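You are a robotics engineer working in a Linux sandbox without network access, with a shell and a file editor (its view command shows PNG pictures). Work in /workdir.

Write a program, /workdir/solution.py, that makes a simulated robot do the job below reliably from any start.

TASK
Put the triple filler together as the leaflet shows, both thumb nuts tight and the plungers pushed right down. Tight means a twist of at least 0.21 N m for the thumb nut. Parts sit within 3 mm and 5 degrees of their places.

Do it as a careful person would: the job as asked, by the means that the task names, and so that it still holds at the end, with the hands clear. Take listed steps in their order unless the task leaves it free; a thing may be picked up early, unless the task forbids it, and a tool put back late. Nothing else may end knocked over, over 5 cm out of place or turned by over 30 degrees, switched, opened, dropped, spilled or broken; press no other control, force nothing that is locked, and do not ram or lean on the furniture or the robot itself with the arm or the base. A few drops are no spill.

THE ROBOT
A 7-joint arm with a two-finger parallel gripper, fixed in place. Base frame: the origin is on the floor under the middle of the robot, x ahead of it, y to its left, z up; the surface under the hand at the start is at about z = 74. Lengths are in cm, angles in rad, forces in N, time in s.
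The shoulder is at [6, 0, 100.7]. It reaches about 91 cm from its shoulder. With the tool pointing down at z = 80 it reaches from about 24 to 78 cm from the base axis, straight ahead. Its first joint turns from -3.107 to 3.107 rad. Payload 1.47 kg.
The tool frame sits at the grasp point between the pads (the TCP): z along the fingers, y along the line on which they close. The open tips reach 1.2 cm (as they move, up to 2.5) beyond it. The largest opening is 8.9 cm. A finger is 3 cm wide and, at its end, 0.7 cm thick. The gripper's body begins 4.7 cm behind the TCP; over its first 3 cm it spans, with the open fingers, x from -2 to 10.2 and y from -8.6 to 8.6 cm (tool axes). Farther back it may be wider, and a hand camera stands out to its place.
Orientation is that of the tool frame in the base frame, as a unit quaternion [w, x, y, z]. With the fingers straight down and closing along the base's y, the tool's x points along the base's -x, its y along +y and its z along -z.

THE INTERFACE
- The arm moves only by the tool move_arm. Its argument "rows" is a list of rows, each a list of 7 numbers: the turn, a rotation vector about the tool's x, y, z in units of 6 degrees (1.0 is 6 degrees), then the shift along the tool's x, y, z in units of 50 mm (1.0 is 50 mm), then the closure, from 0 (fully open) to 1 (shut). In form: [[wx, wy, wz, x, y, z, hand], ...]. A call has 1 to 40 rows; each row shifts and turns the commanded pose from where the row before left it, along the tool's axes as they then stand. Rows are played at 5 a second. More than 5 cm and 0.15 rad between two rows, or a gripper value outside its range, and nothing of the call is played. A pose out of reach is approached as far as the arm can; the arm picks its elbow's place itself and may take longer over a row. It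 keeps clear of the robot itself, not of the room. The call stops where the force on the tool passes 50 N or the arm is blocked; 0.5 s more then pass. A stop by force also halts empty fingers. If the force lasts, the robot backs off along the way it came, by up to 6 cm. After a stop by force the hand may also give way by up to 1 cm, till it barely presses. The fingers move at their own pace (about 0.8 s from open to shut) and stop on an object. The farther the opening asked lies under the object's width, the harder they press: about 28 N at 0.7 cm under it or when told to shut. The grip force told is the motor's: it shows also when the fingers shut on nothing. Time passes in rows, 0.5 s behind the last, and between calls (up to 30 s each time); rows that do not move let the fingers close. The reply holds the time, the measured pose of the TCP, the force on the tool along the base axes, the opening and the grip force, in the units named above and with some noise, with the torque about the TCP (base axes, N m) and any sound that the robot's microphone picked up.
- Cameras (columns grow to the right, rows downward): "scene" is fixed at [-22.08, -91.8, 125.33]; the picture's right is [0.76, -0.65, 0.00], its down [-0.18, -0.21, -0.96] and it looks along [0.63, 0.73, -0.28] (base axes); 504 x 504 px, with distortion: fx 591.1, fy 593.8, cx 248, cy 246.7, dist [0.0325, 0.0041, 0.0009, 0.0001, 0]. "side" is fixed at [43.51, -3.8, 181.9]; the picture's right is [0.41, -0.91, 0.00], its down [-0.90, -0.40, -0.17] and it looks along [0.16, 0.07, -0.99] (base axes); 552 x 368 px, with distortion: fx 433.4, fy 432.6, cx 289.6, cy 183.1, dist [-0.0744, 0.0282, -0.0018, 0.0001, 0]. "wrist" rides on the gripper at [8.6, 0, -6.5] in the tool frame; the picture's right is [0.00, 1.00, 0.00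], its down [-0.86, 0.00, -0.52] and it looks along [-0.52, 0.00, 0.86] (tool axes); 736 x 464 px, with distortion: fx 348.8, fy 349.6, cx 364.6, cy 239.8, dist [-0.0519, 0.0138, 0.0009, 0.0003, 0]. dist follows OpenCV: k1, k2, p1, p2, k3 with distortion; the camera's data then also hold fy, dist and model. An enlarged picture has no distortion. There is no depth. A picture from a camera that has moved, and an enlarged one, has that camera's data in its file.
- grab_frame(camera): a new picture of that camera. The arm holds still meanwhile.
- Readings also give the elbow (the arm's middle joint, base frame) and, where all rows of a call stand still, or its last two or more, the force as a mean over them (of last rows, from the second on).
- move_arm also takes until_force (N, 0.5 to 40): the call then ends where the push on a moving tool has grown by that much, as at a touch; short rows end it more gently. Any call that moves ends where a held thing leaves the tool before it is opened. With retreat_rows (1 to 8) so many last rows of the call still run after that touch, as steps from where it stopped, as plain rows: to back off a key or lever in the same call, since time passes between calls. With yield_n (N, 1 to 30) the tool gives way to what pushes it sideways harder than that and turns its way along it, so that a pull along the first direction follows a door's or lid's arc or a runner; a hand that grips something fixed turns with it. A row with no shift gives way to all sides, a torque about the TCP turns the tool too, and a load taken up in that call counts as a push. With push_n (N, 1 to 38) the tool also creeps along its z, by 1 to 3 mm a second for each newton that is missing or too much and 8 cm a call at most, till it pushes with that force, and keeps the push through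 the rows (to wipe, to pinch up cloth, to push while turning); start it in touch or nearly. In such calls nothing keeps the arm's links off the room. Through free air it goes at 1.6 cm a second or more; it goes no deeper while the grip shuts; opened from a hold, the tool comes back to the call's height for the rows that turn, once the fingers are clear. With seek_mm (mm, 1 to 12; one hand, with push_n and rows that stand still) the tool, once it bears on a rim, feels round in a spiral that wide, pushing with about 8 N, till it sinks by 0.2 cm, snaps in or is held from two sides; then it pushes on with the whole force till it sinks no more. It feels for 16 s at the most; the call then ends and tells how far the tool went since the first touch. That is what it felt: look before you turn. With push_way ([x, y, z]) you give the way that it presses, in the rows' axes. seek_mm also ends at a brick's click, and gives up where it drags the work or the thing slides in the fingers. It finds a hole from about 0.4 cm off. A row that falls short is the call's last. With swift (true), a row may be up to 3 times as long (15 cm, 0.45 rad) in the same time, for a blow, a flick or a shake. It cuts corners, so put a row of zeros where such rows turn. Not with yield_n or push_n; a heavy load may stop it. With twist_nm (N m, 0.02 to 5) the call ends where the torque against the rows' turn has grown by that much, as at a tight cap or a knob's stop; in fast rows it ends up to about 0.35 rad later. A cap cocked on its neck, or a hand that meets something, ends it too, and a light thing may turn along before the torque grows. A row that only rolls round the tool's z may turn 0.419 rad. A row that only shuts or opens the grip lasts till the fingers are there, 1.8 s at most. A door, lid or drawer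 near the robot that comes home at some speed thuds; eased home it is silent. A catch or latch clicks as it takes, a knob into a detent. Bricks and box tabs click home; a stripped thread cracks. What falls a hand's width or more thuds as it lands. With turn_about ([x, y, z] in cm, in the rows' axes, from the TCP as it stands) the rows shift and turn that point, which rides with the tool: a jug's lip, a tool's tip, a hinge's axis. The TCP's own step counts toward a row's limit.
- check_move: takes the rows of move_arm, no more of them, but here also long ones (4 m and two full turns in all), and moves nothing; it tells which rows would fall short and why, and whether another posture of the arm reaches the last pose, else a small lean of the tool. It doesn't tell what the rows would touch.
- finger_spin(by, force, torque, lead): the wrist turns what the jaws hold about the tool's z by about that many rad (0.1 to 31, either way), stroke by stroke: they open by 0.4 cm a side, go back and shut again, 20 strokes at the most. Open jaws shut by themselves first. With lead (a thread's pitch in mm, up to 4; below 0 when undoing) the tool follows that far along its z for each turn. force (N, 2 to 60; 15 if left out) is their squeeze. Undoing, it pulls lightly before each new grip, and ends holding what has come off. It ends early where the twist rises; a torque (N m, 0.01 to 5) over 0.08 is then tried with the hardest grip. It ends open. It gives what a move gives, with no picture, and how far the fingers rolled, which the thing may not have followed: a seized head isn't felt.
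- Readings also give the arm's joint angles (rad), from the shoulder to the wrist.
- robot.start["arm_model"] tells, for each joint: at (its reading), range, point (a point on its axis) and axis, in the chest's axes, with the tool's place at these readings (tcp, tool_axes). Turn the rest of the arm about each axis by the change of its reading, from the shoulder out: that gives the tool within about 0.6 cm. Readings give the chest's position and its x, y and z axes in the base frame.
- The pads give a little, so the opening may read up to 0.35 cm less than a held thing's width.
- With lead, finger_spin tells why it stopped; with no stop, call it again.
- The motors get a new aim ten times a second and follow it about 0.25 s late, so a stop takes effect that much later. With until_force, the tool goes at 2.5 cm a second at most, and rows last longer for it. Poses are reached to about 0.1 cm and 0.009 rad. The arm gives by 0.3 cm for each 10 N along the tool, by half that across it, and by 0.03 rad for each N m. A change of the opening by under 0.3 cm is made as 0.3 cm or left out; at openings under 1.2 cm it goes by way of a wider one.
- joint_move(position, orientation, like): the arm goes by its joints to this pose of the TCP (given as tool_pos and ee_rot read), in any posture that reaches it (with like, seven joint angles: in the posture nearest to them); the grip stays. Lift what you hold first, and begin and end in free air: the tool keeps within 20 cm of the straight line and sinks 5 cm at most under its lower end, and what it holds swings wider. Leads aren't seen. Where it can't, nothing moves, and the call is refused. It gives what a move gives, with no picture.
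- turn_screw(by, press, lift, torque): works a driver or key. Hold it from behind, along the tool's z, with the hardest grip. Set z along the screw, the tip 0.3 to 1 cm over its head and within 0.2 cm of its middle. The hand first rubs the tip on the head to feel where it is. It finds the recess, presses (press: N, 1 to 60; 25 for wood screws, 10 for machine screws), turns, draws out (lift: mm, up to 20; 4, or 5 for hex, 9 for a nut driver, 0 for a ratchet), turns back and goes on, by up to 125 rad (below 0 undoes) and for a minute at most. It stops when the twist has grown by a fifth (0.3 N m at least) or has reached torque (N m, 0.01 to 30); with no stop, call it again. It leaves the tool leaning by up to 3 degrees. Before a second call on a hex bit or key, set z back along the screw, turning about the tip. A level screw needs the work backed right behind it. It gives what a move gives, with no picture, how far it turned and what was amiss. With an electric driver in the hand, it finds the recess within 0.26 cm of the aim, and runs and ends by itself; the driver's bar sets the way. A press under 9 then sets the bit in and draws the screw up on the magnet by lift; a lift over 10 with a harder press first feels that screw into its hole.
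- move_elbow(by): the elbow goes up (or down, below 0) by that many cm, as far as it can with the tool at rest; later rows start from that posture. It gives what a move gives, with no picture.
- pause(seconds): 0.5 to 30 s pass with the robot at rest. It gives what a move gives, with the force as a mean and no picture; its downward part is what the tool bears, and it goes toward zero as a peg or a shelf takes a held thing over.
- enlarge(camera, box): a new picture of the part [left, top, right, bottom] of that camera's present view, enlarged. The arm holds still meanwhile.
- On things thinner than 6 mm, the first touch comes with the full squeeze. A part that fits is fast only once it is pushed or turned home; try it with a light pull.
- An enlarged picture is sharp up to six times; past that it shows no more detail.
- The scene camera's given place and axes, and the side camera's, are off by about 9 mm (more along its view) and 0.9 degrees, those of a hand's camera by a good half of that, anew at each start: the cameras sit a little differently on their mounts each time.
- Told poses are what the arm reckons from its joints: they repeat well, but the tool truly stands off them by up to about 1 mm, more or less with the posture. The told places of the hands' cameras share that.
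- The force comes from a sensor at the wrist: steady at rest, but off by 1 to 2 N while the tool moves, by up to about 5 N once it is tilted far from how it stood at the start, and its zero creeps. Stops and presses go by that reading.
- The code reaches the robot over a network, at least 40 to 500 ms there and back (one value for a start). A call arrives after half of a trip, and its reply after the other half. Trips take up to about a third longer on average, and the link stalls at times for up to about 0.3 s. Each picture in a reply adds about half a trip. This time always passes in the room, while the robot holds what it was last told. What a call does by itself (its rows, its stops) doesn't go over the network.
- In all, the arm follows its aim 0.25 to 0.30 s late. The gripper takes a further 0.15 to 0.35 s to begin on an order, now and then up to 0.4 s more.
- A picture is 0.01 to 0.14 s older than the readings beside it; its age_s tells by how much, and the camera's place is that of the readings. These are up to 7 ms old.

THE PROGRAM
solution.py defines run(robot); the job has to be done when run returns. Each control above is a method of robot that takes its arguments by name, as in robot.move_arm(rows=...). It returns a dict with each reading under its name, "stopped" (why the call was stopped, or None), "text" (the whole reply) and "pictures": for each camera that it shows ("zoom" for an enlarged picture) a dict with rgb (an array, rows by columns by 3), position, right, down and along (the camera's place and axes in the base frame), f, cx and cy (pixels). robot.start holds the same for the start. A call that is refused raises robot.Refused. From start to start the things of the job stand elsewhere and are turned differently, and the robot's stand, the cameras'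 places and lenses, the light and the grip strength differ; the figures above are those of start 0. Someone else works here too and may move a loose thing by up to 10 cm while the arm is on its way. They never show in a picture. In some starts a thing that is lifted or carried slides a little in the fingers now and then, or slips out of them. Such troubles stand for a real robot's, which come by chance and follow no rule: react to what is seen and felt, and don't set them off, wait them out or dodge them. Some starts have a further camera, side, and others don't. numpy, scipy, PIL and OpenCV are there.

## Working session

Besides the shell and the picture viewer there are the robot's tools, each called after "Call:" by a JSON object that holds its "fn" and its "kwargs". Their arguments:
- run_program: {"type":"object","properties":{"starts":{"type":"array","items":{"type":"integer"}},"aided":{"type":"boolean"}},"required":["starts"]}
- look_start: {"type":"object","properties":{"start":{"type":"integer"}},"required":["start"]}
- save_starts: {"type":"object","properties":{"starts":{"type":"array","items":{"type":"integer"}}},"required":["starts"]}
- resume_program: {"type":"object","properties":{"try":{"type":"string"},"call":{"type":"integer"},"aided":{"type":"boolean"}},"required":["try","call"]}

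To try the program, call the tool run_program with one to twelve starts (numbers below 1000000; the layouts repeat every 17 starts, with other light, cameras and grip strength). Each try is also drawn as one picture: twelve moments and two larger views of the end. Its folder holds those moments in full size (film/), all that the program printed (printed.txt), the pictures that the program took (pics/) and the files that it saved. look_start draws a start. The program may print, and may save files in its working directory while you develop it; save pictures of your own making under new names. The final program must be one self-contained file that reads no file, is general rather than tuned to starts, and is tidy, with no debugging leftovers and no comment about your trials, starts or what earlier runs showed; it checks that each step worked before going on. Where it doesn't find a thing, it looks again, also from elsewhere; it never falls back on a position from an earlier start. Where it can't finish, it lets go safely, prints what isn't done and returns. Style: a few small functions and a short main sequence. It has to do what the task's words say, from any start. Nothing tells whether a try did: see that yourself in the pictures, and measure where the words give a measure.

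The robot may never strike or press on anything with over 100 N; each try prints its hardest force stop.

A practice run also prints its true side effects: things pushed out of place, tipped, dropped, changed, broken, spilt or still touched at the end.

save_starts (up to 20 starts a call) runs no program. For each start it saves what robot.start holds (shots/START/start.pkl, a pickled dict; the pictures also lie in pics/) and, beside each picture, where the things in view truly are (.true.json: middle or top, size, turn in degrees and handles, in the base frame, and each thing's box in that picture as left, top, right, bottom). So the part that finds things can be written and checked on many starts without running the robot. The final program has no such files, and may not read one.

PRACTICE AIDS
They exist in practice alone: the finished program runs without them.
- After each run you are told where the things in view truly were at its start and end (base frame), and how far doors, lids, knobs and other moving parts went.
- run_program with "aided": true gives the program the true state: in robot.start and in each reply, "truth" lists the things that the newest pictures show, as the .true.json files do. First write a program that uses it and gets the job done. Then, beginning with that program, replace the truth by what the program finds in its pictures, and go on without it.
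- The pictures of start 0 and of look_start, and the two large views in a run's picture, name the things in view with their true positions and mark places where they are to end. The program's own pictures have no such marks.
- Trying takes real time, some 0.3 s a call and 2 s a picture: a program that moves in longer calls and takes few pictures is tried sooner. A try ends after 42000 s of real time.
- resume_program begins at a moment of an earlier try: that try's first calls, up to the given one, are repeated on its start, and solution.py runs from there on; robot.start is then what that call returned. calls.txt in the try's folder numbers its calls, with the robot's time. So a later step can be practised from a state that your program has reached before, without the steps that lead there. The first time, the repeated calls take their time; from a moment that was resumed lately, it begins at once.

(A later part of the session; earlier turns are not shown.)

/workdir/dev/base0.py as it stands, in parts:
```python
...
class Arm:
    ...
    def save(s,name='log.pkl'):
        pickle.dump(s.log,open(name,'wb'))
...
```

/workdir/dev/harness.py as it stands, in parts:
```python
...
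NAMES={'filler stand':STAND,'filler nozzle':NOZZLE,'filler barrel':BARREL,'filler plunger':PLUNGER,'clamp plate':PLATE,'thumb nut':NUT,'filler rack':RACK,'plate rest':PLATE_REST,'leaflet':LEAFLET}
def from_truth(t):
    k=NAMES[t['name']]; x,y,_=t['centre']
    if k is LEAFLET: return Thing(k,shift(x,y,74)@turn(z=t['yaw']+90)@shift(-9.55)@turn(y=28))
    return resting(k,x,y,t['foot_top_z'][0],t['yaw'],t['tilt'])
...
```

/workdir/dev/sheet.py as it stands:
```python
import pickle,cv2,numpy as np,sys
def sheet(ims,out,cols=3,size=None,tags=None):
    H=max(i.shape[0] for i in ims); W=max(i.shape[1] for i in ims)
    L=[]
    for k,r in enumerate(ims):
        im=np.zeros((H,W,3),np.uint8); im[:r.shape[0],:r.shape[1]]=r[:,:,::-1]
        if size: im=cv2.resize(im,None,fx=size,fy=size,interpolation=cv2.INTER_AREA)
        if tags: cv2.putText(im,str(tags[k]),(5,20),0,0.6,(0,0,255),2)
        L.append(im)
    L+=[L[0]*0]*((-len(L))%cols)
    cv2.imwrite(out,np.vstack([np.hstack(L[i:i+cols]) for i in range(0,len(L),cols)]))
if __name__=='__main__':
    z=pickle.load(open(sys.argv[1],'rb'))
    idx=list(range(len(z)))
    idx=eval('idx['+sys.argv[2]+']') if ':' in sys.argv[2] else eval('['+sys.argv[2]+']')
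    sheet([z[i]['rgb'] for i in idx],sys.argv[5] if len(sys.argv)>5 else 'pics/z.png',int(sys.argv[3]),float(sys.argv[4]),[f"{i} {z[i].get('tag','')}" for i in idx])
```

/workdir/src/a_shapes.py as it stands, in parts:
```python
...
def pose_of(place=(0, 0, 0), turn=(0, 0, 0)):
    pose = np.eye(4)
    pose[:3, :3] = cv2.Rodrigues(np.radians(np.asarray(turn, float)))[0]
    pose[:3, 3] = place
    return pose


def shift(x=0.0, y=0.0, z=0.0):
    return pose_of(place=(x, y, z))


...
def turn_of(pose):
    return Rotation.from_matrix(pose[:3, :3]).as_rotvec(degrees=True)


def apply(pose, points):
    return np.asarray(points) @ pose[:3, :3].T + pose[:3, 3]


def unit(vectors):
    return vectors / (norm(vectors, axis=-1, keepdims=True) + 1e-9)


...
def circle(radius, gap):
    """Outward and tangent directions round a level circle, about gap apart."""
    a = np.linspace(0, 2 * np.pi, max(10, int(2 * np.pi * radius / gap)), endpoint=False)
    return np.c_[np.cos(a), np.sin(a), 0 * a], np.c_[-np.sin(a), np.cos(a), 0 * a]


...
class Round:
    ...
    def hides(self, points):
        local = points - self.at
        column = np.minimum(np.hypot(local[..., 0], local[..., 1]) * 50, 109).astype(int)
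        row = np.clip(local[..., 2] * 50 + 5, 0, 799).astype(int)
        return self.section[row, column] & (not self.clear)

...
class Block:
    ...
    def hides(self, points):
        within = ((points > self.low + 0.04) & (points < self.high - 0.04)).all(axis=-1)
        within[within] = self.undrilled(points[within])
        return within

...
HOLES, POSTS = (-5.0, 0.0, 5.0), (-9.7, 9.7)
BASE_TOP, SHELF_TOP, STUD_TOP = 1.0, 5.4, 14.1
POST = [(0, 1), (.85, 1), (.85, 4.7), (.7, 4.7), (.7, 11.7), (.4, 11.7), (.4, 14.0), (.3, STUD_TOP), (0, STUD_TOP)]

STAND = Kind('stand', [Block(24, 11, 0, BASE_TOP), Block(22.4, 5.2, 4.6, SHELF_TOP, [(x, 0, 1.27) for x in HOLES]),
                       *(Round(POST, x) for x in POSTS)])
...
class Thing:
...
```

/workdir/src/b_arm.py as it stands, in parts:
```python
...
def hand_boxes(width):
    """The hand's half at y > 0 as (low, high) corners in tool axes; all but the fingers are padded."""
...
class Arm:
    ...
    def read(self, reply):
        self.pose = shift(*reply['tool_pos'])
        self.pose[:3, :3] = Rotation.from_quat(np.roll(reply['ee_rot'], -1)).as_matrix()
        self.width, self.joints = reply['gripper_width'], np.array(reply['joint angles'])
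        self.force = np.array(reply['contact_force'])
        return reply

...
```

View /workdir/runs/008_start1/film.png

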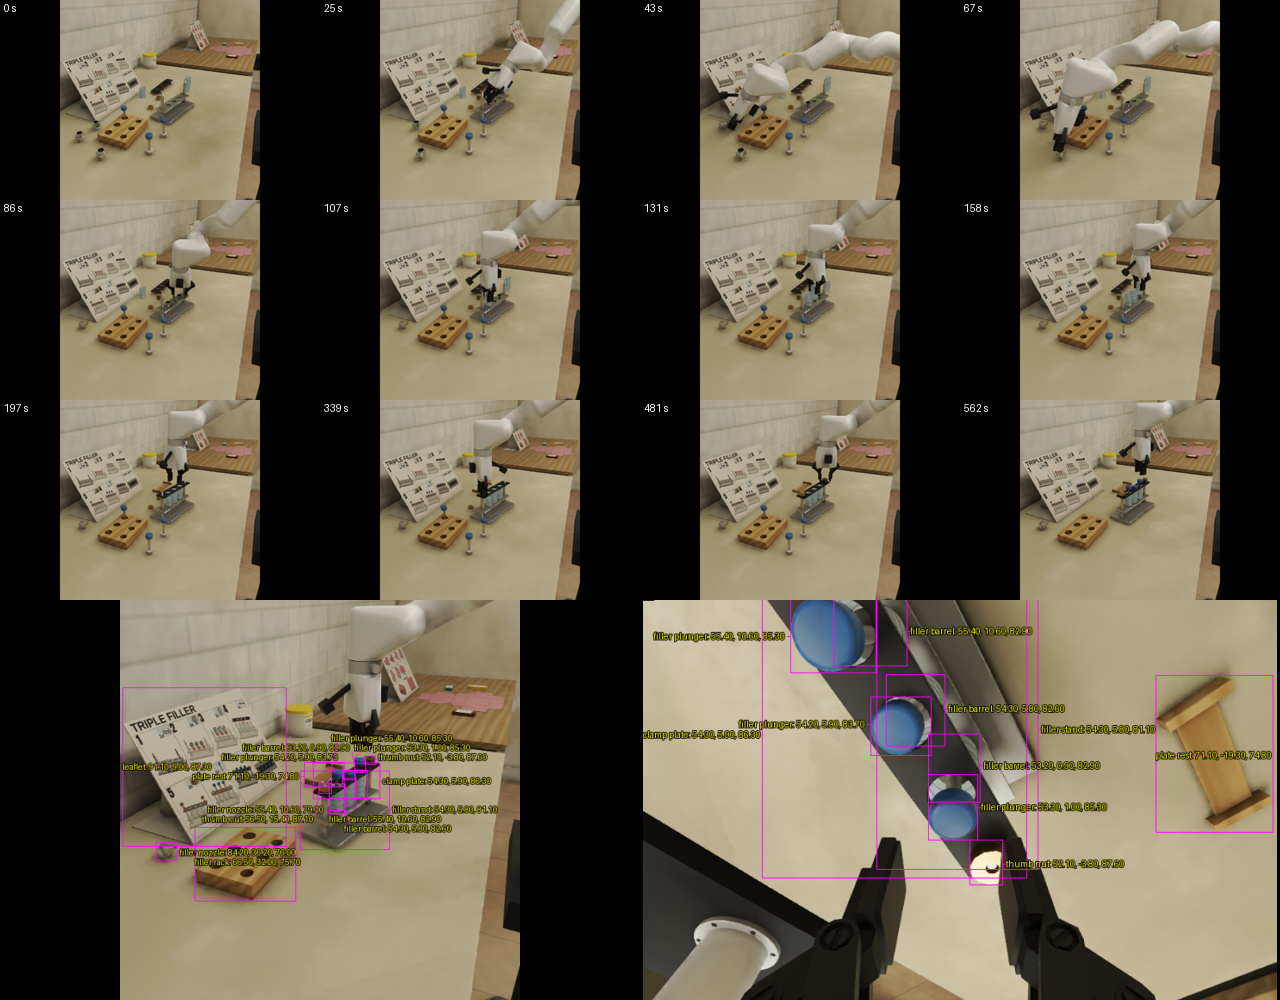

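```bash
cd /workdir && python3 - <<'EOF'
import pickle
L=pickle.load(open('runs/008_start1/log.pkl','rb'))
for i,p in enumerate(L[:8]): print(i,p['n'],[(t['centre'],t['tilt']) for t in p['truth'] if 'nozzle' in t['name']])
for i,p in enumerate(L):
    if 126<=p['n']<=166: print(i,p['n'],[{k:v for k,v in t.items() if k not in('box','size','name','yaw')} for t in p['truth'] if 'nut' in t['name'] or 'clamp' in t['name']])
print(L[0].keys())
EOF
python3 dev/sheet.py runs/008_start1/log.pkl 1:17 4 0.5
```

```text
0 2 [([79.4, 43.7, 76.0], 0), ([78.6, 34.7, 76.0], 0), ([65.3, 48.6, 76.0], 0)]
1 8 [([79.4, 43.7, 76.0], 0), ([78.6, 34.7, 76.0], 0), ([65.3, 48.6, 76.0], 0)]
2 12 [([79.3, 43.7, 79.1], 1), ([78.6, 34.7, 76.0], 0), ([65.3, 48.6, 76.0], 0)]
3 15 [([55.4, 10.6, 82.5], 1), ([78.6, 34.7, 76.0], 0), ([65.3, 48.6, 76.0], 0)]
4 17 [([55.4, 10.6, 80.3], 1), ([78.6, 34.7, 76.0], 0), ([65.3, 48.6, 76.0], 0)]
5 20 [([55.4, 10.7, 79.0], 0), ([78.6, 34.7, 76.0], 0), ([65.3, 48.6, 76.0], 0)]
6 26 [([55.4, 10.7, 79.0], 0), ([84.2, 36.2, 76.0], 117), ([65.3, 48.6, 76.0], 0)]
7 30 [([55.4, 10.7, 79.0], 0), ([84.2, 36.2, 76.0], 117), ([65.3, 48.6, 76.0], 0)]
34 126 [{'centre': [54.3, 5.8, 86.2], 'tilt': 0, 'foot_top_z': [85.9, 86.5]}, {'centre': [66.6, -3.6, 74.7], 'tilt': 0, 'foot_top_z': [74.0, 75.5]}, {'centre': [66.0, 8.0, 74.7], 'tilt': 0, 'foot_top_z': [74.0, 75.5]}]
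35 129 [{'centre': [54.3, 5.8, 86.2], 'tilt': 0, 'foot_top_z': [85.9, 86.5]}, {'centre': [66.6, -3.6, 74.7], 'tilt': 0, 'foot_top_z': [74.0, 75.5]}, {'centre': [66.0, 8.0, 74.7], 'tilt': 0, 'foot_top_z': [74.0, 75.5]}]
36 132 [{'centre': [54.3, 5.8, 86.2], 'tilt': 0, 'foot_top_z': [85.9, 86.5]}, {'centre': [66.6, -3.6, 74.7], 'tilt': 0, 'foot_top_z': [74.0, 75.5]}, {'centre': [66.0, 8.0, 74.7], 'tilt': 0, 'foot_top_z': [74.0, 75.5]}]
37 136 [{'centre': [54.3, 5.8, 86.2], 'tilt': 0, 'foot_top_z': [85.9, 86.5]}, {'centre': [66.6, -3.6, 77.8], 'tilt': 0, 'foot_top_z': [77.1, 78.6]}, {'centre': [66.0, 8.0, 74.7], 'tilt': 0, 'foot_top_z': [74.0, 75.5]}]
38 138 [{'centre': [54.3, 5.8, 86.2], 'tilt': 0, 'foot_top_z': [85.9, 86.5]}, {'centre': [56.5, 15.2, 89.9], 'tilt': 0, 'foot_top_z': [89.2, 90.7]}, {'centre': [66.0, 8.0, 74.7], 'tilt': 0, 'foot_top_z': [74.0, 75.5]}]
39 140 [{'centre': [54.3, 5.8, 86.2], 'tilt': 0, 'foot_top_z': [85.9, 86.5]}, {'centre': [56.5, 15.4, 88.0], 'tilt': 0, 'foot_top_z': [87.2, 88.7]}, {'centre': [66.0, 8.0, 74.7], 'tilt': 0, 'foot_top_z': [74.0, 75.5]}]
40 142 [{'centre': [54.3, 5.8, 86.2], 'tilt': 0, 'foot_top_z': [85.9, 86.5]}, {'centre': [56.5, 15.4, 87.6], 'tilt': 0, 'foot_top_z': [86.9, 88.4]}, {'centre': [66.0, 8.0, 74.7], 'tilt': 0, 'foot_top_z': [74.0, 75.5]}]
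41 144 [{'centre': [54.3, 5.8, 86.2], 'tilt': 0, 'foot_top_z': [85.9, 86.5]}, {'centre': [56.5, 15.3, 87.3], 'tilt': 0, 'foot_top_z': [86.5, 88.0]}, {'centre': [66.0, 8.0, 74.7], 'tilt': 0, 'foot_top_z': [74.0, 75.5]}]
42 146 [{'centre': [54.3, 5.9, 86.4], 'tilt': 2, 'foot_top_z': [85.7, 87.1]}, {'centre': [56.5, 15.4, 87.1], 'tilt': 0, 'foot_top_z': [86.4, 87.9]}, {'centre': [66.0, 8.0, 74.7], 'tilt': 0, 'foot_top_z': [74.0, 75.5]}]
43 149 [{'centre': [54.3, 5.9, 86.4], 'tilt': 2, 'foot_top_z': [85.7, 87.1]}, {'centre': [56.5, 15.4, 87.1], 'tilt': 0, 'foot_top_z': [86.4, 87.9]}, {'centre': [66.0, 8.0, 74.7], 'tilt': 0, 'foot_top_z': [74.0, 75.5]}]
44 152 [{'centre': [54.3, 5.9, 86.4], 'tilt': 2, 'foot_top_z': [85.7, 87.1]}, {'centre': [56.5, 15.4, 87.1], 'tilt': 0, 'foot_top_z': [86.4, 87.9]}, {'centre': [66.0, 8.0, 74.7], 'tilt': 0, 'foot_top_z': [74.0, 75.5]}]
45 156 [{'centre': [54.3, 5.9, 86.4], 'tilt': 2, 'foot_top_z': [85.7, 87.1]}, {'centre': [56.5, 15.4, 87.1], 'tilt': 0, 'foot_top_z': [86.4, 87.9]}, {'centre': [65.9, 7.9, 77.8], 'tilt': 1, 'foot_top_z': [77.0, 78.5]}]
46 158 [{'centre': [54.3, 5.9, 86.4], 'tilt': 2, 'foot_top_z': [85.7, 87.1]}, {'centre': [56.5, 15.4, 87.1], 'tilt': 0, 'foot_top_z': [86.4, 87.9]}, {'centre': [52.0, -3.7, 89.7], 'tilt': 0, 'foot_top_z': [89.0, 90.5]}]
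47 160 [{'centre': [54.3, 5.9, 86.4], 'tilt': 2, 'foot_top_z': [85.7, 87.1]}, {'centre': [56.5, 15.4, 87.1], 'tilt': 0, 'foot_top_z': [86.4, 87.9]}, {'centre': [52.1, -3.8, 88.0], 'tilt': 0, 'foot_top_z': [87.2, 88.7]}]
48 162 [{'centre': [54.3, 5.9, 86.3], 'tilt': 2, 'foot_top_z': [85.7, 86.9]}, {'centre': [56.5, 15.4, 87.1], 'tilt': 0, 'foot_top_z': [86.4, 87.9]}, {'centre': [52.1, -3.8, 87.6], 'tilt': 0, 'foot_top_z': [86.9, 88.4]}]
49 165 [{'centre': [54.3, 5.9, 86.3], 'tilt': 2, 'foot_top_z': [85.7, 86.9]}, {'centre': [56.5, 15.4, 87.1], 'tilt': 0, 'foot_top_z': [86.4, 87.9]}, {'centre': [52.1, -3.8, 87.6], 'tilt': 0, 'foot_top_z': [86.9, 88.4]}]
dict_keys(['position', 'right', 'down', 'along', 'f', 'cx', 'cy', 'age_s', 'rgb', 'n', 'truth', 'read', 'tag', 'tool', 'width'])
```

View /workdir/pics/z.png

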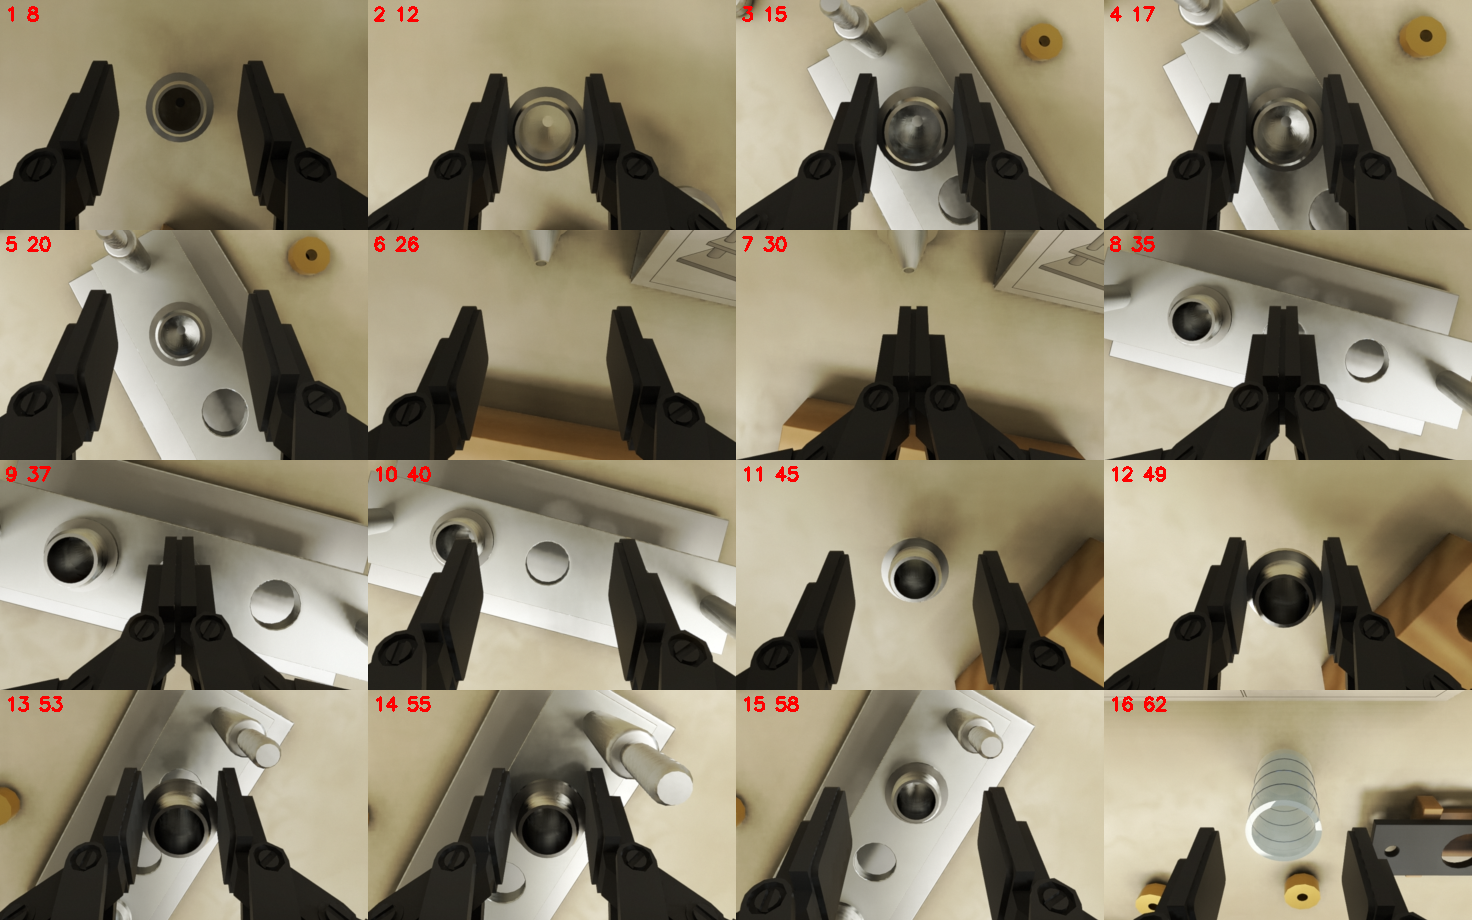

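```bash
cd /workdir && python3 - <<'EOF'
import pickle,json,sys
sys.path.insert(0,'dev')
from sheet import sheet
ims=[];tags=[]
for s in range(17):
    d=pickle.load(open(f'shots/{s}/start.pkl','rb')); O={}
    for c in d['pictures']:
        for t in json.load(open(f'shots/{s}/pics/000_{c}.true.json'))['things']:
            if not any(k in t['name'] for k in('filler','plate','nut','leaflet')): O[t['name']]=(t['centre'],t['size'])
    print(s,list(d['pictures']),O)
    ims.append(d['pictures']['scene']['rgb'][130:430]); tags.append(s)
sheet(ims,'pics/z.png',4,0.8,tags)
EOF
```

```text
0 ['scene', 'wrist', 'side'] {}
1 ['scene', 'wrist', 'side'] {}
2 ['scene', 'wrist', 'side'] {}
3 ['scene', 'wrist', 'side'] {}
4 ['scene', 'wrist', 'side'] {}
5 ['scene', 'wrist', 'side'] {}
6 ['scene', 'wrist', 'side'] {}
7 ['scene', 'wrist', 'side'] {}
8 ['scene', 'wrist', 'side'] {}
9 ['scene', 'wrist', 'side'] {}
10 ['scene', 'wrist', 'side'] {}
11 ['scene', 'wrist', 'side'] {}
12 ['scene', 'wrist', 'side'] {}
13 ['scene', 'wrist', 'side'] {}
14 ['scene', 'wrist', 'side'] {}
15 ['scene', 'wrist', 'side'] {}
16 ['scene', 'wrist', 'side'] {}
```

View /workdir/pics/z.png

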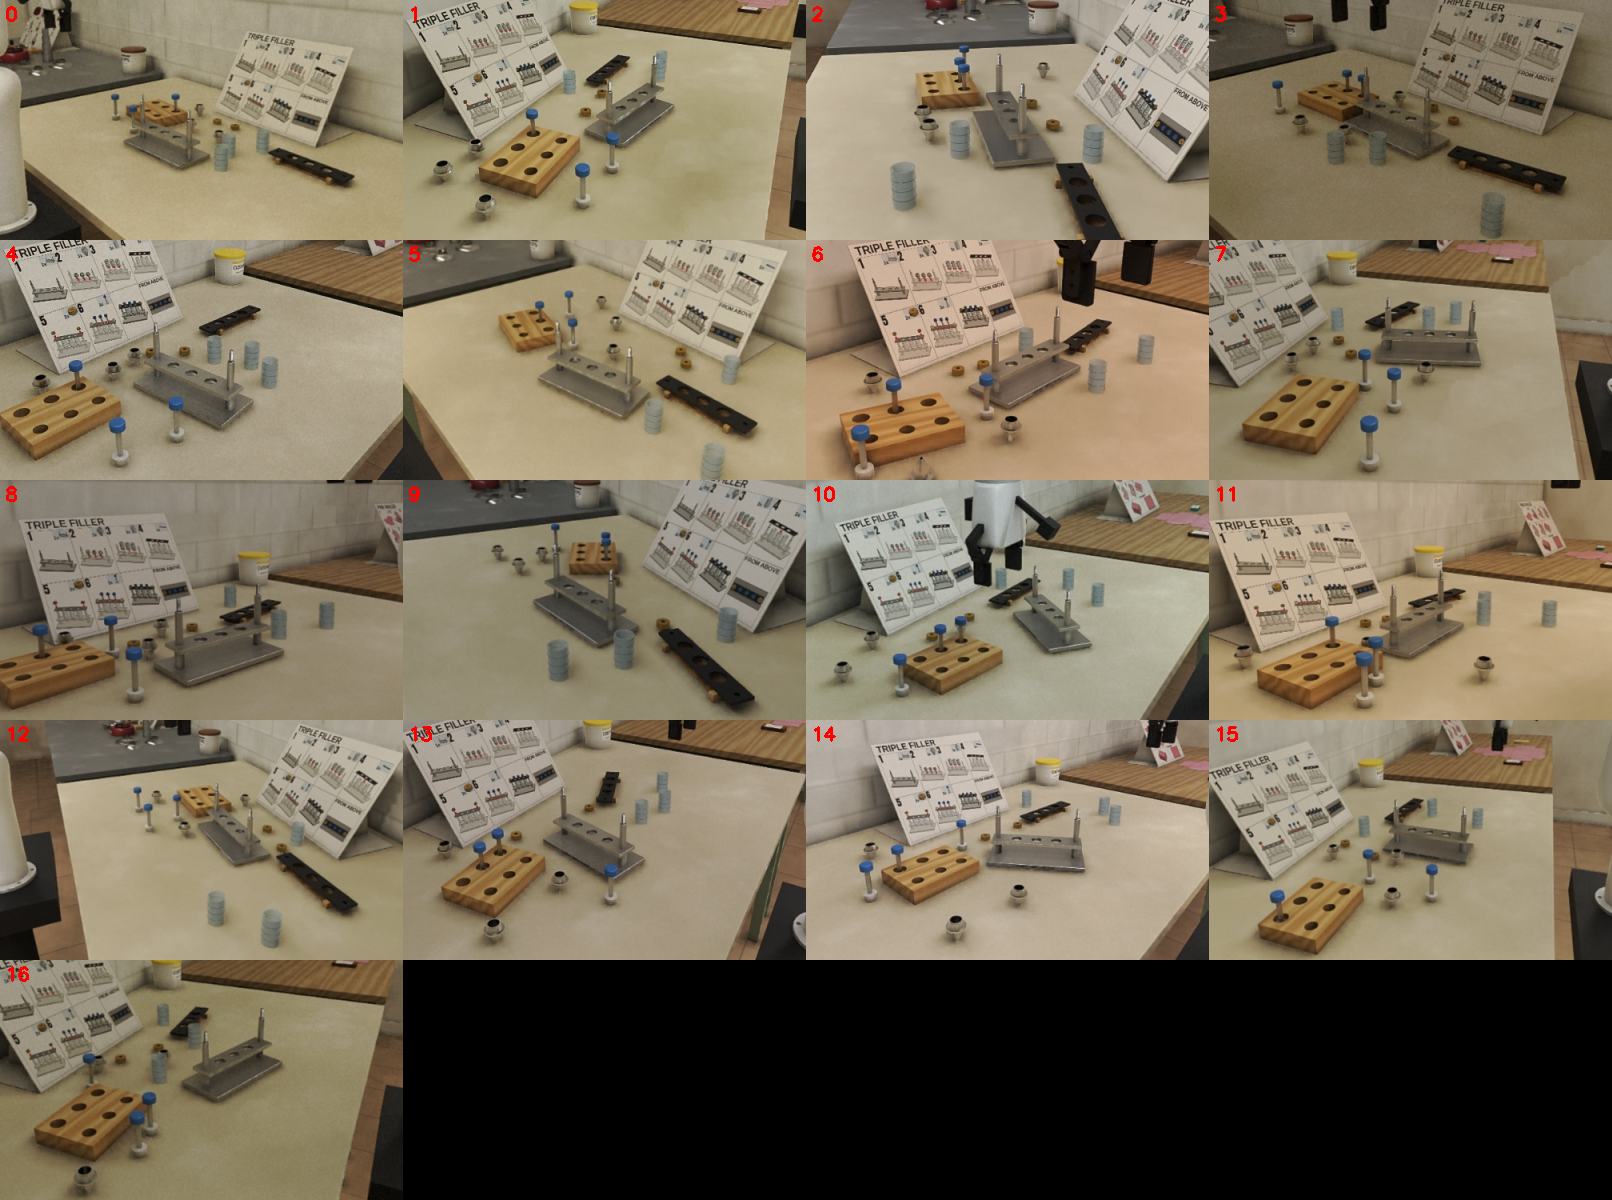

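```bash
cd /workdir && sed -i 's/BASE_TOP, SHELF_TOP, STUD_TOP = 1.0, 5.4, 14.1/BASE_TOP, SHELF_TOP, STUD_TOP = 1.0, 5.6, 14.1/; s/Block(22.4, 5.2, 4.6, SHELF_TOP/Block(22.4, 5.2, 4.8, SHELF_TOP/' src/a_shapes.py && cat > src/c_vision.py <<'EOF'
# ---------------------------------------------------------------- matching shapes to pictures

# How far a fit may be expected to move a pose: along x, y, z (cm) and about x, y, z (degrees).
LEVEL = (1, 1, 0, 0, 0, 10)
LOOSE = (1, 1, 1, 10, 10, 10)
FIXED = (0, 0, 0, 0, 0, 0)
MOUNT_ERROR = (.6, .6, .6, .6, .6, .6)
OPPONENTS = np.float32([[1 / 3, 1 / 3, 1 / 3], [.7, 0, -.7], [-.35, .7, -.35]])


class View:
    """An undistorted picture of the wrist camera; mount is the camera's true pose in its told frame."""

    def __init__(self, picture, mount, tool, width):
        self.told = np.eye(4)
        self.told[:3] = np.transpose([picture[key] for key in ('right', 'down', 'along', 'position')])
        self.pose = self.told @ mount
        self.f, self.centre = picture['f'], np.array([picture['cx'], picture['cy']])
        self.colours = np.log(np.float32(picture['rgb']) + 30) @ OPPONENTS.T
        self.grains = {}
        self.free = np.pad(np.ones(np.subtract(self.colours.shape[:2], 6), np.uint8), 3)
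        for (low, high), side in product(hand_boxes(width)[:4], (-1, 1)):
            corners = np.array(list(product(*zip(low, high)))) * (1, side, 1)
            cv2.fillConvexPoly(self.free, cv2.convexHull(np.int32(self.project(apply(tool, corners)))), 0)

    def project(self, points):
        local = apply(inv(self.pose), points)
        return self.centre + self.f * local[..., :2] / np.maximum(local[..., 2:], 0.5)

    def scale(self, point):
        """Pixels to a cm at that point."""
        return self.f / max(apply(inv(self.pose), point)[2], 0.5)

    def pick(self, image, pixels):
        column, row = np.moveaxis(np.clip(pixels + 0.5, 0, np.subtract(image.shape[1::-1], 1)).astype(int), -1, 0)
        return image[row, column]

    def shows(self, points):
        return self.pick(self.free, self.project(points)) > 0

    def smoothed(self, blur):
        return cv2.GaussianBlur(self.colours, (0, 0), blur)

    def grain(self, blur):
        """Each pixel's edge direction as a complex number with the angle doubled, of size 1 where it is plain."""
        if blur not in self.grains:
            down, right = np.gradient(self.smoothed(blur * 0.7), axis=(0, 1))
            square = ((right + 1j * down) ** 2).sum(axis=2)
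            real, imaginary, size = (cv2.GaussianBlur(np.float32(part), (0, 0), blur * 0.5)
                                     for part in (square.real, square.imag, abs(square)))
            self.grains[blur] = self.free * (real + 1j * imaginary) / (size + 5 * np.quantile(size, 0.3) + (0.006 / blur) ** 2)
        return self.grains[blur]

    def outline(self, thing, others=(), gap=None):
        """The edges of a thing that no other hides: points, their tangents, and which are thin lines."""
        eye = self.pose[:3, 3]
        edges = thing.kind.outline(apply(inv(thing.pose), eye), gap or np.sqrt(thing.kind.radius) / 9)
        points = apply(thing.pose, edges[:, :3])
        seen = np.ones(len(points), bool)
        for other in others:
            aside = norm(np.cross(other.middle - eye, unit(thing.middle - eye)))
            if other is not thing and aside < other.kind.radius + thing.kind.radius:
                seen &= ~other.kind.hides(apply(inv(other.pose), points), apply(inv(other.pose), eye))
        return points[seen], edges[seen, 3:6] @ thing.pose[:3, :3].T, edges[seen, 6] > 0

    def normals(self, points, tangents):
        return unit((self.project(points + 0.01 * tangents) - self.project(points)) @ [[0, 1], [-1, 0]])

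    def agreement(self, points, tangents, blur, offsets=np.zeros((1, 3))):
        """How well the picture's edges follow an outline (1 at best), for each offset of it."""
        expected = (self.normals(points, tangents) @ [1, -1j]) ** 2
        pixels = self.project(points + offsets[:, None])
        shown = self.pick(self.free, pixels).sum(axis=1)
        return (self.pick(self.grain(blur), pixels) @ expected).real / np.maximum(shown, 0.5 * len(points) + 1)

    def matches(self, thing, others, reach):
        """Edges near the outline: rows of point (thing's frame), normal of the edge's plane of sight, weight."""
        points, tangents, thin = self.outline(thing, others)
        pixels, normals = self.project(points), self.normals(points, tangents)
        span = max(2.5, reach * self.scale(thing.middle))
        steps = np.linspace(-span, span, 21)
        blur = max(0.7, span / 7)
        image = self.smoothed(blur)

        def sample(across, along=0.0):
            spots = pixels[:, None] + normals[:, None] * (steps[:, None] + across) + along * normals[:, None, ::-1] * (1, -1)
            return cv2.remap(image, np.float32(spots), None, cv2.INTER_LINEAR, borderMode=cv2.BORDER_REPLICATE)

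        if len(points) == 0:
            return np.zeros((0, 7))
        before, here, after = sample(-blur), sample(0), sample(blur)
        strength = np.where(thin[:, None], 2 * (before + after - 2 * here)[..., 0], norm(after - before, axis=2))
        askew = norm(sample(0, blur) - sample(0, -blur), axis=2)[:, 1:-1]
        left, middle, right = strength[:, :-2], strength[:, 1:-1], strength[:, 2:]
        plain = np.maximum(middle - 2 * askew, 0) * (middle > left) * (middle >= right)
        plain = plain / (plain + 0.03)
        best = np.arange(len(points)), (plain * np.exp(-2 * (steps[1:-1] / span) ** 2)).argmax(axis=1)
        peak = (left - right)[best] / np.minimum(2 * (left + right - 2 * middle)[best], -1e-6)
        found = pixels + normals * (steps[1:-1][best[1]] + np.clip(peak, -1, 1) * span / 10)[:, None]
        planes = np.c_[normals, -((found - self.centre) * normals).sum(axis=1) / self.f]
        clear = np.all([self.pick(self.free, found + side * normals) for side in (-3, 0, 3)], axis=0)
        return np.c_[apply(inv(thing.pose), points), planes, plain[best]][clear]


def adjust(thing, sightings, spread, freedom, axes=np.eye(4), mount_freedom=FIXED):
    """Moves the thing, and turns the camera in its mount, till the outline lies on the (view, matches) given."""
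    freedom, total = np.r_[freedom, mount_freedom], np.zeros(12)
    pivot = shift(*thing.middle - axes[:3, 3]) @ axes
    for width in np.geomspace(4 * spread, spread, 5):
        pose = pivot @ pose_of(total[:3], total[3:6]) @ inv(pivot) @ thing.pose
        mount = pose_of(total[6:9], total[9:])
        normal, gradient = np.eye(12), total / (freedom + 1e-9)
        for view, matches in sightings:
            camera, planes = view.pose @ mount, matches[:, 3:6]
            seen, about = apply(inv(camera) @ pose, matches[:, :3]), apply(inv(pivot) @ pose, matches[:, :3])
            ways = planes @ (inv(pivot) @ camera)[:3, :3].T
            slopes = np.c_[ways, np.radians(np.cross(about, ways)), -planes, -np.radians(np.cross(seen, planes))] * freedom
            misses = (planes * seen).sum(axis=1)
            weights = matches[:, 6] / (1 + (misses / width) ** 2) ** 2 / (3 * spread) ** 2
            normal += slopes.T * weights @ slopes
            gradient += slopes.T * weights @ misses
        total -= freedom * np.linalg.solve(normal, gradient)
    return pivot @ pose_of(total[:3], total[3:6]) @ inv(pivot) @ thing.pose, pose_of(total[6:9], total[9:])


def fit(thing, views, others=(), freedom=LEVEL, axes=np.eye(4), reaches=(.4, .3, .2, .12, .08)):
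    """A copy of the thing that lies on the edges near it, and the share of its outline that they bear out."""
    others = [other for other in others if other is not thing]
    for reach in reaches:
        sightings = [(view, view.matches(thing, others, reach)) for view in views]
        thing = Thing(thing.kind, adjust(thing, sightings, reach / 2, freedom, axes)[0])
    support = [matches[:, 6] / (1 + ((apply(inv(view.pose) @ thing.pose, matches[:, :3]) * matches[:, 3:6]).sum(axis=1)
                                     / max(0.06, 1 / view.scale(thing.middle))) ** 4) for view, matches in sightings]
    return thing, np.hstack(support).sum() / max(len(np.hstack(support)), 30)


EOF
cat > dev/lib.py <<'EOF'
import pickle,json,time,types,sys,glob
sys.path.insert(0,'/workdir/dev')
from sheet import sheet
import os
exec(''.join(open(f).read() for f in sorted(glob.glob('/workdir/src/[a-z]_*.py'))))
exec(open('/workdir/dev/harness.py').read().split('_LOG=[]')[0])
np.set_printoptions(precision=2,suppress=True,linewidth=200)
def tool_of(p):
    T=np.eye(4); T[:3,3],T[:3,:3]=p['tool']; return T
def view_of(p,mount=np.eye(4)):
    v=View(p,mount,tool_of(p),p['width']); v.rgb=p['rgb']; return v
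def things_of(p): return [from_truth(t) for t in p['truth'] if t['name'] in NAMES]
def load(run): return pickle.load(open(glob.glob(f'/workdir/runs/{run}')[0]+'/log.pkl','rb'))
def draw(v,things,others=(),k=1,mask=True,col=(255,0,0)):
    im=cv2.resize(v.rgb,None,fx=k,fy=k,interpolation=cv2.INTER_CUBIC)
    if mask:
        cs,_=cv2.findContours(cv2.resize(v.free,None,fx=k,fy=k),cv2.RETR_LIST,cv2.CHAIN_APPROX_NONE); cv2.drawContours(im,cs,-1,(0,160,0),1)
    for t in things:
        P,_,th=v.outline(t,others)
        for q,h in zip(v.project(P),th):
            if abs(q).max()<5000: cv2.circle(im,tuple(np.int32(((q+.5)*k-.5)*16)),16,(255,0,255) if h else col,-1,cv2.LINE_AA,4)
    return im
EOF
cat > dev/t1.py <<'EOF'
from lib import *
ims=[]
for s in (0,1,3,4,5,7,8):
    L=load(f'006_start{s}'); S=[t for t in things_of(L[3]) if t.kind is STAND][0]; sight=[]; t0=time.time(); sc=[]
    for p in L[3:7]:
        v=view_of(p); P,T,_=v.outline(S,gap=.8)
        off=np.array([(x,y,z) for x in np.arange(-1.6,1.7,.2) for y in np.arange(-1.6,1.7,.2) for z in (-1,0,1)])
        a=v.agreement(P,T,3,off); o=off[a.argmax()]
        t,q=fit(Thing(STAND,shift(*o)@S.pose),[v],freedom=LOOSE); sc.append((a.max(),q))
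        sight.append((v,v.matches(t,(),.1)))
    M=np.eye(4); t=S
    for sp in (1,.2,.05):
        pose,m=adjust(t,sight,sp,LEVEL,mount_freedom=MOUNT_ERROR); t=Thing(STAND,pose); M=M@m
        for v,_ in sight: v.pose=v.told@M
    print(s,'%.1fs'%(time.time()-t0),np.array(sc).T.ravel(),'mount',M[:3,3],turn_of(M),'stand err',t.pose[:3,3]-S.pose[:3,3],turn_of(t.pose@inv(S.pose))[2].round(2),[round(fit(t,[v],freedom=FIXED,reaches=(.08,))[1],2) for v,_ in sight])
    np.save(f'/workdir/dev/mount{s}.npy',np.array([M,t.pose]))
    if s==0: ims=[draw(v,[t]) for v,_ in sight]
sheet(ims,'/workdir/pics/z.png',2)
EOF
python3 dev/t1.py
```

```text
0 0.7s [0.76 0.76 0.71 0.75 0.72 0.74 0.7  0.61] mount [ 0.12 -0.86 -1.03] [-0.42 -0.26 -0.07] stand err [0.05 0.02 0.  ] -0.75 [np.float64(0.7), np.float64(0.72), np.float64(0.68), np.float64(0.55)]
1 0.7s [0.8  0.79 0.82 0.78 0.64 0.62 0.62 0.62] mount [ 0.36  0.34 -1.01] [ 0.37 -0.22  0.13] stand err [-0.01 -0.04  0.  ] 0.0 [np.float64(0.61), np.float64(0.6), np.float64(0.55), np.float64(0.53)]
3 0.7s [0.71 0.73 0.72 0.73 0.74 0.74 0.73 0.66] mount [-0.01 -0.07 -0.58] [-0.18 -0.23 -0.66] stand err [0.09 0.01 0.  ] -0.15 [np.float64(0.73), np.float64(0.7), np.float64(0.65), np.float64(0.63)]
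4 0.6s [0.9  0.79 0.79 0.75 0.72 0.57 0.56 0.67] mount [-0.2   0.01 -0.18] [-0.16 -0.05  0.05] stand err [-0.04 -0.02  0.  ] 0.37 [np.float64(0.69), np.float64(0.56), np.float64(0.52), np.float64(0.63)]
5 0.6s [0.81 0.83 0.75 0.77 0.69 0.65 0.66 0.56] mount [-0.31  0.18 -0.06] [-0.37  0.48  0.61] stand err [-0.02  0.04  0.  ] -0.46 [np.float64(0.37), np.float64(0.63), np.float64(0.62), np.float64(0.47)]
7 0.5s [0.88 0.75 0.76 0.78 0.7  0.56 0.56 0.69] mount [-0.03 -0.38 -0.9 ] [-0.12  0.34  0.55] stand err [-0.03  0.01  0.  ] 0.08 [np.float64(0.68), np.float64(0.52), np.float64(0.49), np.float64(0.6)]
8 0.6s [0.81 0.78 0.8  0.78 0.73 0.71 0.75 0.61] mount [ 0.54 -0.13 -0.99] [-0.26 -0.74 -0.09] stand err [-0.01 -0.01  0.  ] -0.09 [np.float64(0.72), np.float64(0.67), np.float64(0.7), np.float64(0.59)]
```

View /workdir/pics/z.png

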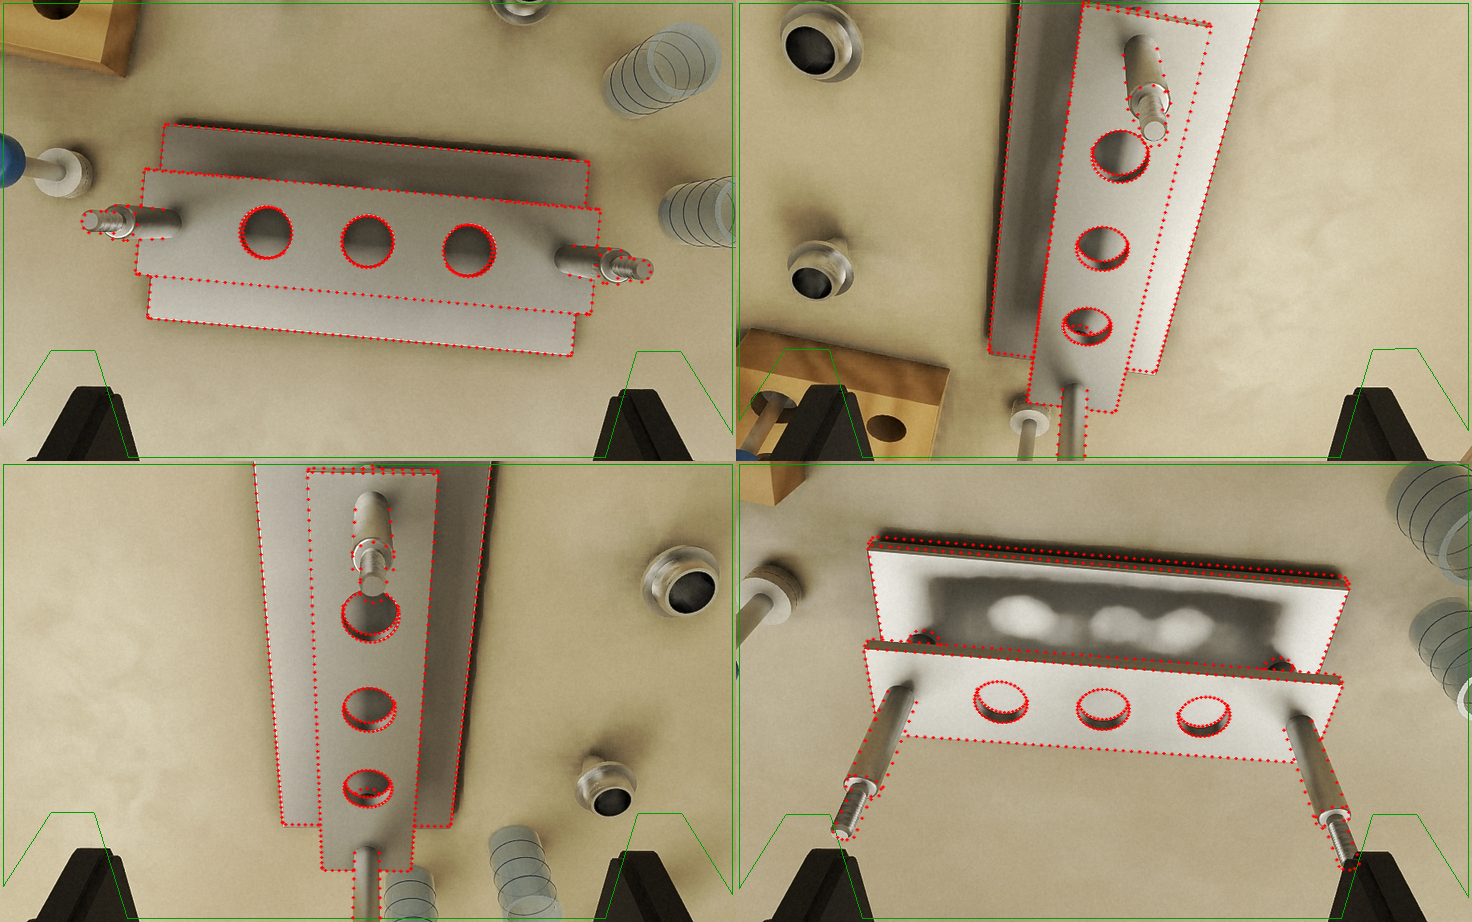

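```bash
cd /workdir && cat > dev/t2.py <<'EOF'
from lib import *
from scipy.optimize import least_squares
def classes(P):
    out=[]
    for x,y,z in P:
        d=[(np.hypot(x-c,y),c) for c in (*HOLES,*POSTS)]; r,c=min(d)
        if r<(1.4 if c in HOLES else .9):
            out.append((('round r%.2f'%r,('z%.2f'%z if min(abs(z-h) for h in LEVELS)<1e-6 else 'flank')),unit(np.array([x-c,y,0]))))
        else:
            b=STAND.pieces[0 if z<2 else 1]; lo=abs(abs(y)-b.high[1])<1e-6
            out.append((('long' if lo else 'end','z%.2f'%z),np.array([0,np.sign(y),0]) if lo else np.array([np.sign(x),0,0])))
    return out
LEVELS=[z for r,z in POST]+[STAND.pieces[1].low[2],SHELF_TOP]
R={}
for s in (0,1,3,4,5,7,8):
    L=load(f'006_start{s}'); M,pose=np.load(f'/workdir/dev/mount{s}.npy'); t=Thing(STAND,pose)
    V=[view_of(p,M) for p in L[3:7]]
    for it in range(4):
        sight=[(v,v.matches(t,(),.2)) for v in V]
        pose,m=adjust(t,sight,.08,LEVEL,mount_freedom=MOUNT_ERROR); t=Thing(STAND,pose); M=M@m
        for v in V: v.pose=v.told@M
    S=[t for t in things_of(L[3]) if t.kind is STAND][0]
    print(s,M[:3,3],turn_of(M),t.pose[:3,3]-S.pose[:3,3],turn_of(t.pose@inv(S.pose))[2].round(2),np.array([fit(t,[v],freedom=FIXED,reaches=(.08,))[1] for v in V]))
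    np.save(f'/workdir/dev/mount{s}.npy',np.array([M,t.pose]))
    for v in V:
        m=v.matches(t,(),.25); C=inv(v.pose)@t.pose; e=(apply(C,m[:,:3])*m[:,3:6]).sum(1); w=m[:,3:6]@C[:3,:3]
        for (k,o),wi,ei,q in zip(classes(m[:,:3]),w,e,m[:,6]):
            if q>.5: R.setdefault(k,[]).append((wi@o,wi[2],ei))
for k,r in sorted(R.items()):
    r=np.array(r)
    if len(r)>40:
        x=least_squares(lambda x:np.r_[r[:,:2]@x+r[:,2],x*.1],[0,0],loss='cauchy',f_scale=.03); print(k,len(r),'dr %.3f dz %.3f'%tuple(x.x),'mad %.3f'%np.median(abs(x.fun)))
EOF
python3 dev/t2.py
```

```text
0 [ 0.11 -0.88 -1.01] [-0.44 -0.25 -0.  ] [0.06 0.02 0.  ] -0.8 [0.7  0.72 0.67 0.55]
1 [ 0.4   0.33 -0.99] [ 0.36 -0.29  0.17] [-0.   -0.03  0.  ] -0.06 [0.61 0.6  0.57 0.54]
3 [-0.06 -0.09 -0.55] [-0.2  -0.14 -0.89] [0.1 0.  0. ] 0.1 [0.74 0.69 0.68 0.63]
4 [-0.25  0.28 -0.27] [0.38 0.06 0.  ] [-0.03 -0.02  0.  ] 0.42 [0.69 0.55 0.51 0.65]
5 [-0.19  0.06 -0.08] [-0.6   0.27  0.95] [-0.01  0.04  0.  ] -0.86 [0.44 0.62 0.62 0.42]
7 [ 0.05 -0.09 -1.  ] [0.44 0.19 0.38] [-0.01  0.02  0.  ] 0.22 [0.66 0.52 0.53 0.63]
8 [ 0.62 -0.08 -0.97] [-0.16 -0.9   0.13] [-0.01 -0.01  0.  ] -0.34 [0.71 0.68 0.7  0.59]
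('end', 'z1.00') 518 dr -0.089 dz 0.256 mad 0.030
('end', 'z4.80') 58 dr -0.033 dz -0.160 mad 0.016
('end', 'z5.60') 409 dr -0.028 dz -0.015 mad 0.024
('long', 'z0.00') 671 dr -0.007 dz 0.090 mad 0.035
('long', 'z1.00') 2489 dr -0.031 dz 0.120 mad 0.029
('long', 'z4.80') 899 dr 0.005 dz 0.039 mad 0.022
('long', 'z5.00') 47 dr 0.008 dz 0.061 mad 0.028
('long', 'z5.60') 2301 dr -0.013 dz -0.003 mad 0.017
('round r0.40', 'flank') 167 dr -0.001 dz 26.537 mad 0.006
('round r0.40', 'z14.00') 88 dr -0.034 dz 0.103 mad 0.066
('round r0.70', 'flank') 642 dr -0.001 dz 31.649 mad 0.005
('round r0.70', 'z11.70') 278 dr -0.037 dz 0.066 mad 0.045
('round r0.85', 'z1.00') 72 dr 0.034 dz 0.464 mad 0.047
('round r1.27', 'z4.80') 1619 dr -0.009 dz 0.042 mad 0.021
('round r1.27', 'z5.60') 2974 dr 0.007 dz -0.017 mad 0.025
```

```bash
cd /workdir && sed -i 's/BASE_TOP, SHELF_TOP, STUD_TOP = 1.0, 5.6, 14.1/BASE_TOP, SHELF_TOP, STUD_TOP = 1.2, 5.6, 14.1/; s/^POST = .*/POST = [(0, BASE_TOP), (.8, BASE_TOP), (.8, 5), (.7, 5), (.7, 11.8), (.4, 11.8), (.4, STUD_TOP), (0, STUD_TOP)]/' src/a_shapes.py && python3 dev/t2.py && python3 dev/t2.py | head -7; cat > dev/t3.py <<'EOF'
from lib import *
s=1
L=load(f'008_start{s}'); M,pose=np.load(f'/workdir/dev/mount{s}.npy'); t=Thing(STAND,pose); ims=[]
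for i in (4,8,14,15):
    v=view_of(L[i],M); u,q=fit(t,[v]); print(u.pose[:3,3]-t.pose[:3,3],turn_of(u.pose@inv(t.pose)),q); ims.append(draw(v,[t]))
sheet(ims,'/workdir/pics/z.png',2)
EOF
python3 dev/t3.py
```

```text
0 [ 0.08 -0.8  -1.11] [-0.31 -0.18 -0.06] [0.05 0.02 0.  ] -0.72 [0.67 0.7  0.68 0.61]
1 [ 0.32  0.35 -1.09] [ 0.38 -0.14  0.4 ] [ 0.   -0.04  0.  ] -0.27 [0.61 0.6  0.59 0.58]
3 [-0.08 -0.06 -0.63] [-0.17 -0.12 -0.81] [0.1 0.  0. ] 0.03 [0.72 0.7  0.68 0.69]
4 [-0.2   0.65 -0.29] [ 1.1  -0.04  0.31] [-0.01 -0.02  0.  ] 0.14 [0.63 0.62 0.61 0.55]
5 [ 0.03  0.16 -0.21] [-0.41 -0.16  0.86] [-0.01  0.04  0.  ] -0.99 [0.42 0.64 0.64 0.47]
7 [ 0.1   0.01 -1.03] [0.62 0.09 0.09] [-0.01  0.02  0.  ] 0.46 [0.61 0.54 0.62 0.6 ]
8 [ 0.64 -0.04 -1.06] [-0.1  -0.93 -0.03] [-0.01 -0.    0.  ] -0.21 [0.68 0.67 0.69 0.65]
('end', 'z1.20') 526 dr -0.055 dz 0.061 mad 0.028
('end', 'z4.80') 54 dr 0.027 dz 0.053 mad 0.018
('end', 'z5.60') 409 dr -0.004 dz 0.007 mad 0.022
('long', 'z0.00') 657 dr -0.018 dz 0.002 mad 0.024
('long', 'z1.20') 2663 dr -0.009 dz -0.020 mad 0.031
('long', 'z4.80') 894 dr 0.008 dz 0.046 mad 0.021
('long', 'z5.00') 52 dr 0.029 dz 0.061 mad 0.026
('long', 'z5.40') 42 dr 0.012 dz 0.046 mad 0.023
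('long', 'z5.60') 2308 dr -0.011 dz 0.005 mad 0.017
('round r0.40', 'flank') 158 dr 0.000 dz 27.208 mad 0.006
('round r0.40', 'z14.10') 152 dr 0.009 dz 0.057 mad 0.041
('round r0.70', 'flank') 650 dr -0.000 dz 31.616 mad 0.005
('round r0.70', 'z11.80') 275 dr -0.034 dz 0.035 mad 0.044
('round r0.80', 'z1.20') 61 dr 0.141 dz 0.369 mad 0.038
('round r1.27', 'z4.80') 1618 dr -0.007 dz 0.047 mad 0.024
('round r1.27', 'z5.60') 2973 dr 0.011 dz -0.008 mad 0.027
0 [ 0.08 -0.8  -1.12] [-0.3  -0.2  -0.05] [0.05 0.02 0.  ] -0.73 [0.67 0.7  0.68 0.62]
1 [ 0.33  0.34 -1.09] [ 0.37 -0.15  0.44] [ 0.   -0.04  0.  ] -0.31 [0.61 0.6  0.59 0.58]
3 [-0.08 -0.06 -0.63] [-0.17 -0.12 -0.81] [0.1 0.  0. ] 0.03 [0.72 0.69 0.68 0.69]
4 [-0.17  0.68 -0.29] [ 1.15 -0.09  0.4 ] [-0.02 -0.02  0.  ] 0.04 [0.63 0.63 0.62 0.54]
5 [ 0.09  0.25 -0.23] [-0.24 -0.29  1.01] [-0.01  0.05  0.  ] -1.12 [0.41 0.65 0.63 0.48]
7 [ 0.08  0.02 -1.04] [0.63 0.12 0.04] [-0.01  0.02  0.  ] 0.53 [0.61 0.54 0.63 0.6 ]
8 [ 0.61 -0.04 -1.06] [-0.09 -0.87 -0.14] [-0.01 -0.    0.  ] -0.09 [0.68 0.68 0.69 0.65]
[ 0.01 -0.04  0.  ] [ 0.    0.   -0.01] 0.5528285007871184
[ 0.03 -0.01  0.  ] [ 0.    0.   -0.04] 0.6342122402513473
[ 0.05 -0.    0.  ] [0.   0.   0.01] 0.4874500436178594
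[0.03 0.   0.  ] [0.   0.   0.01] 0.53858739506835
```

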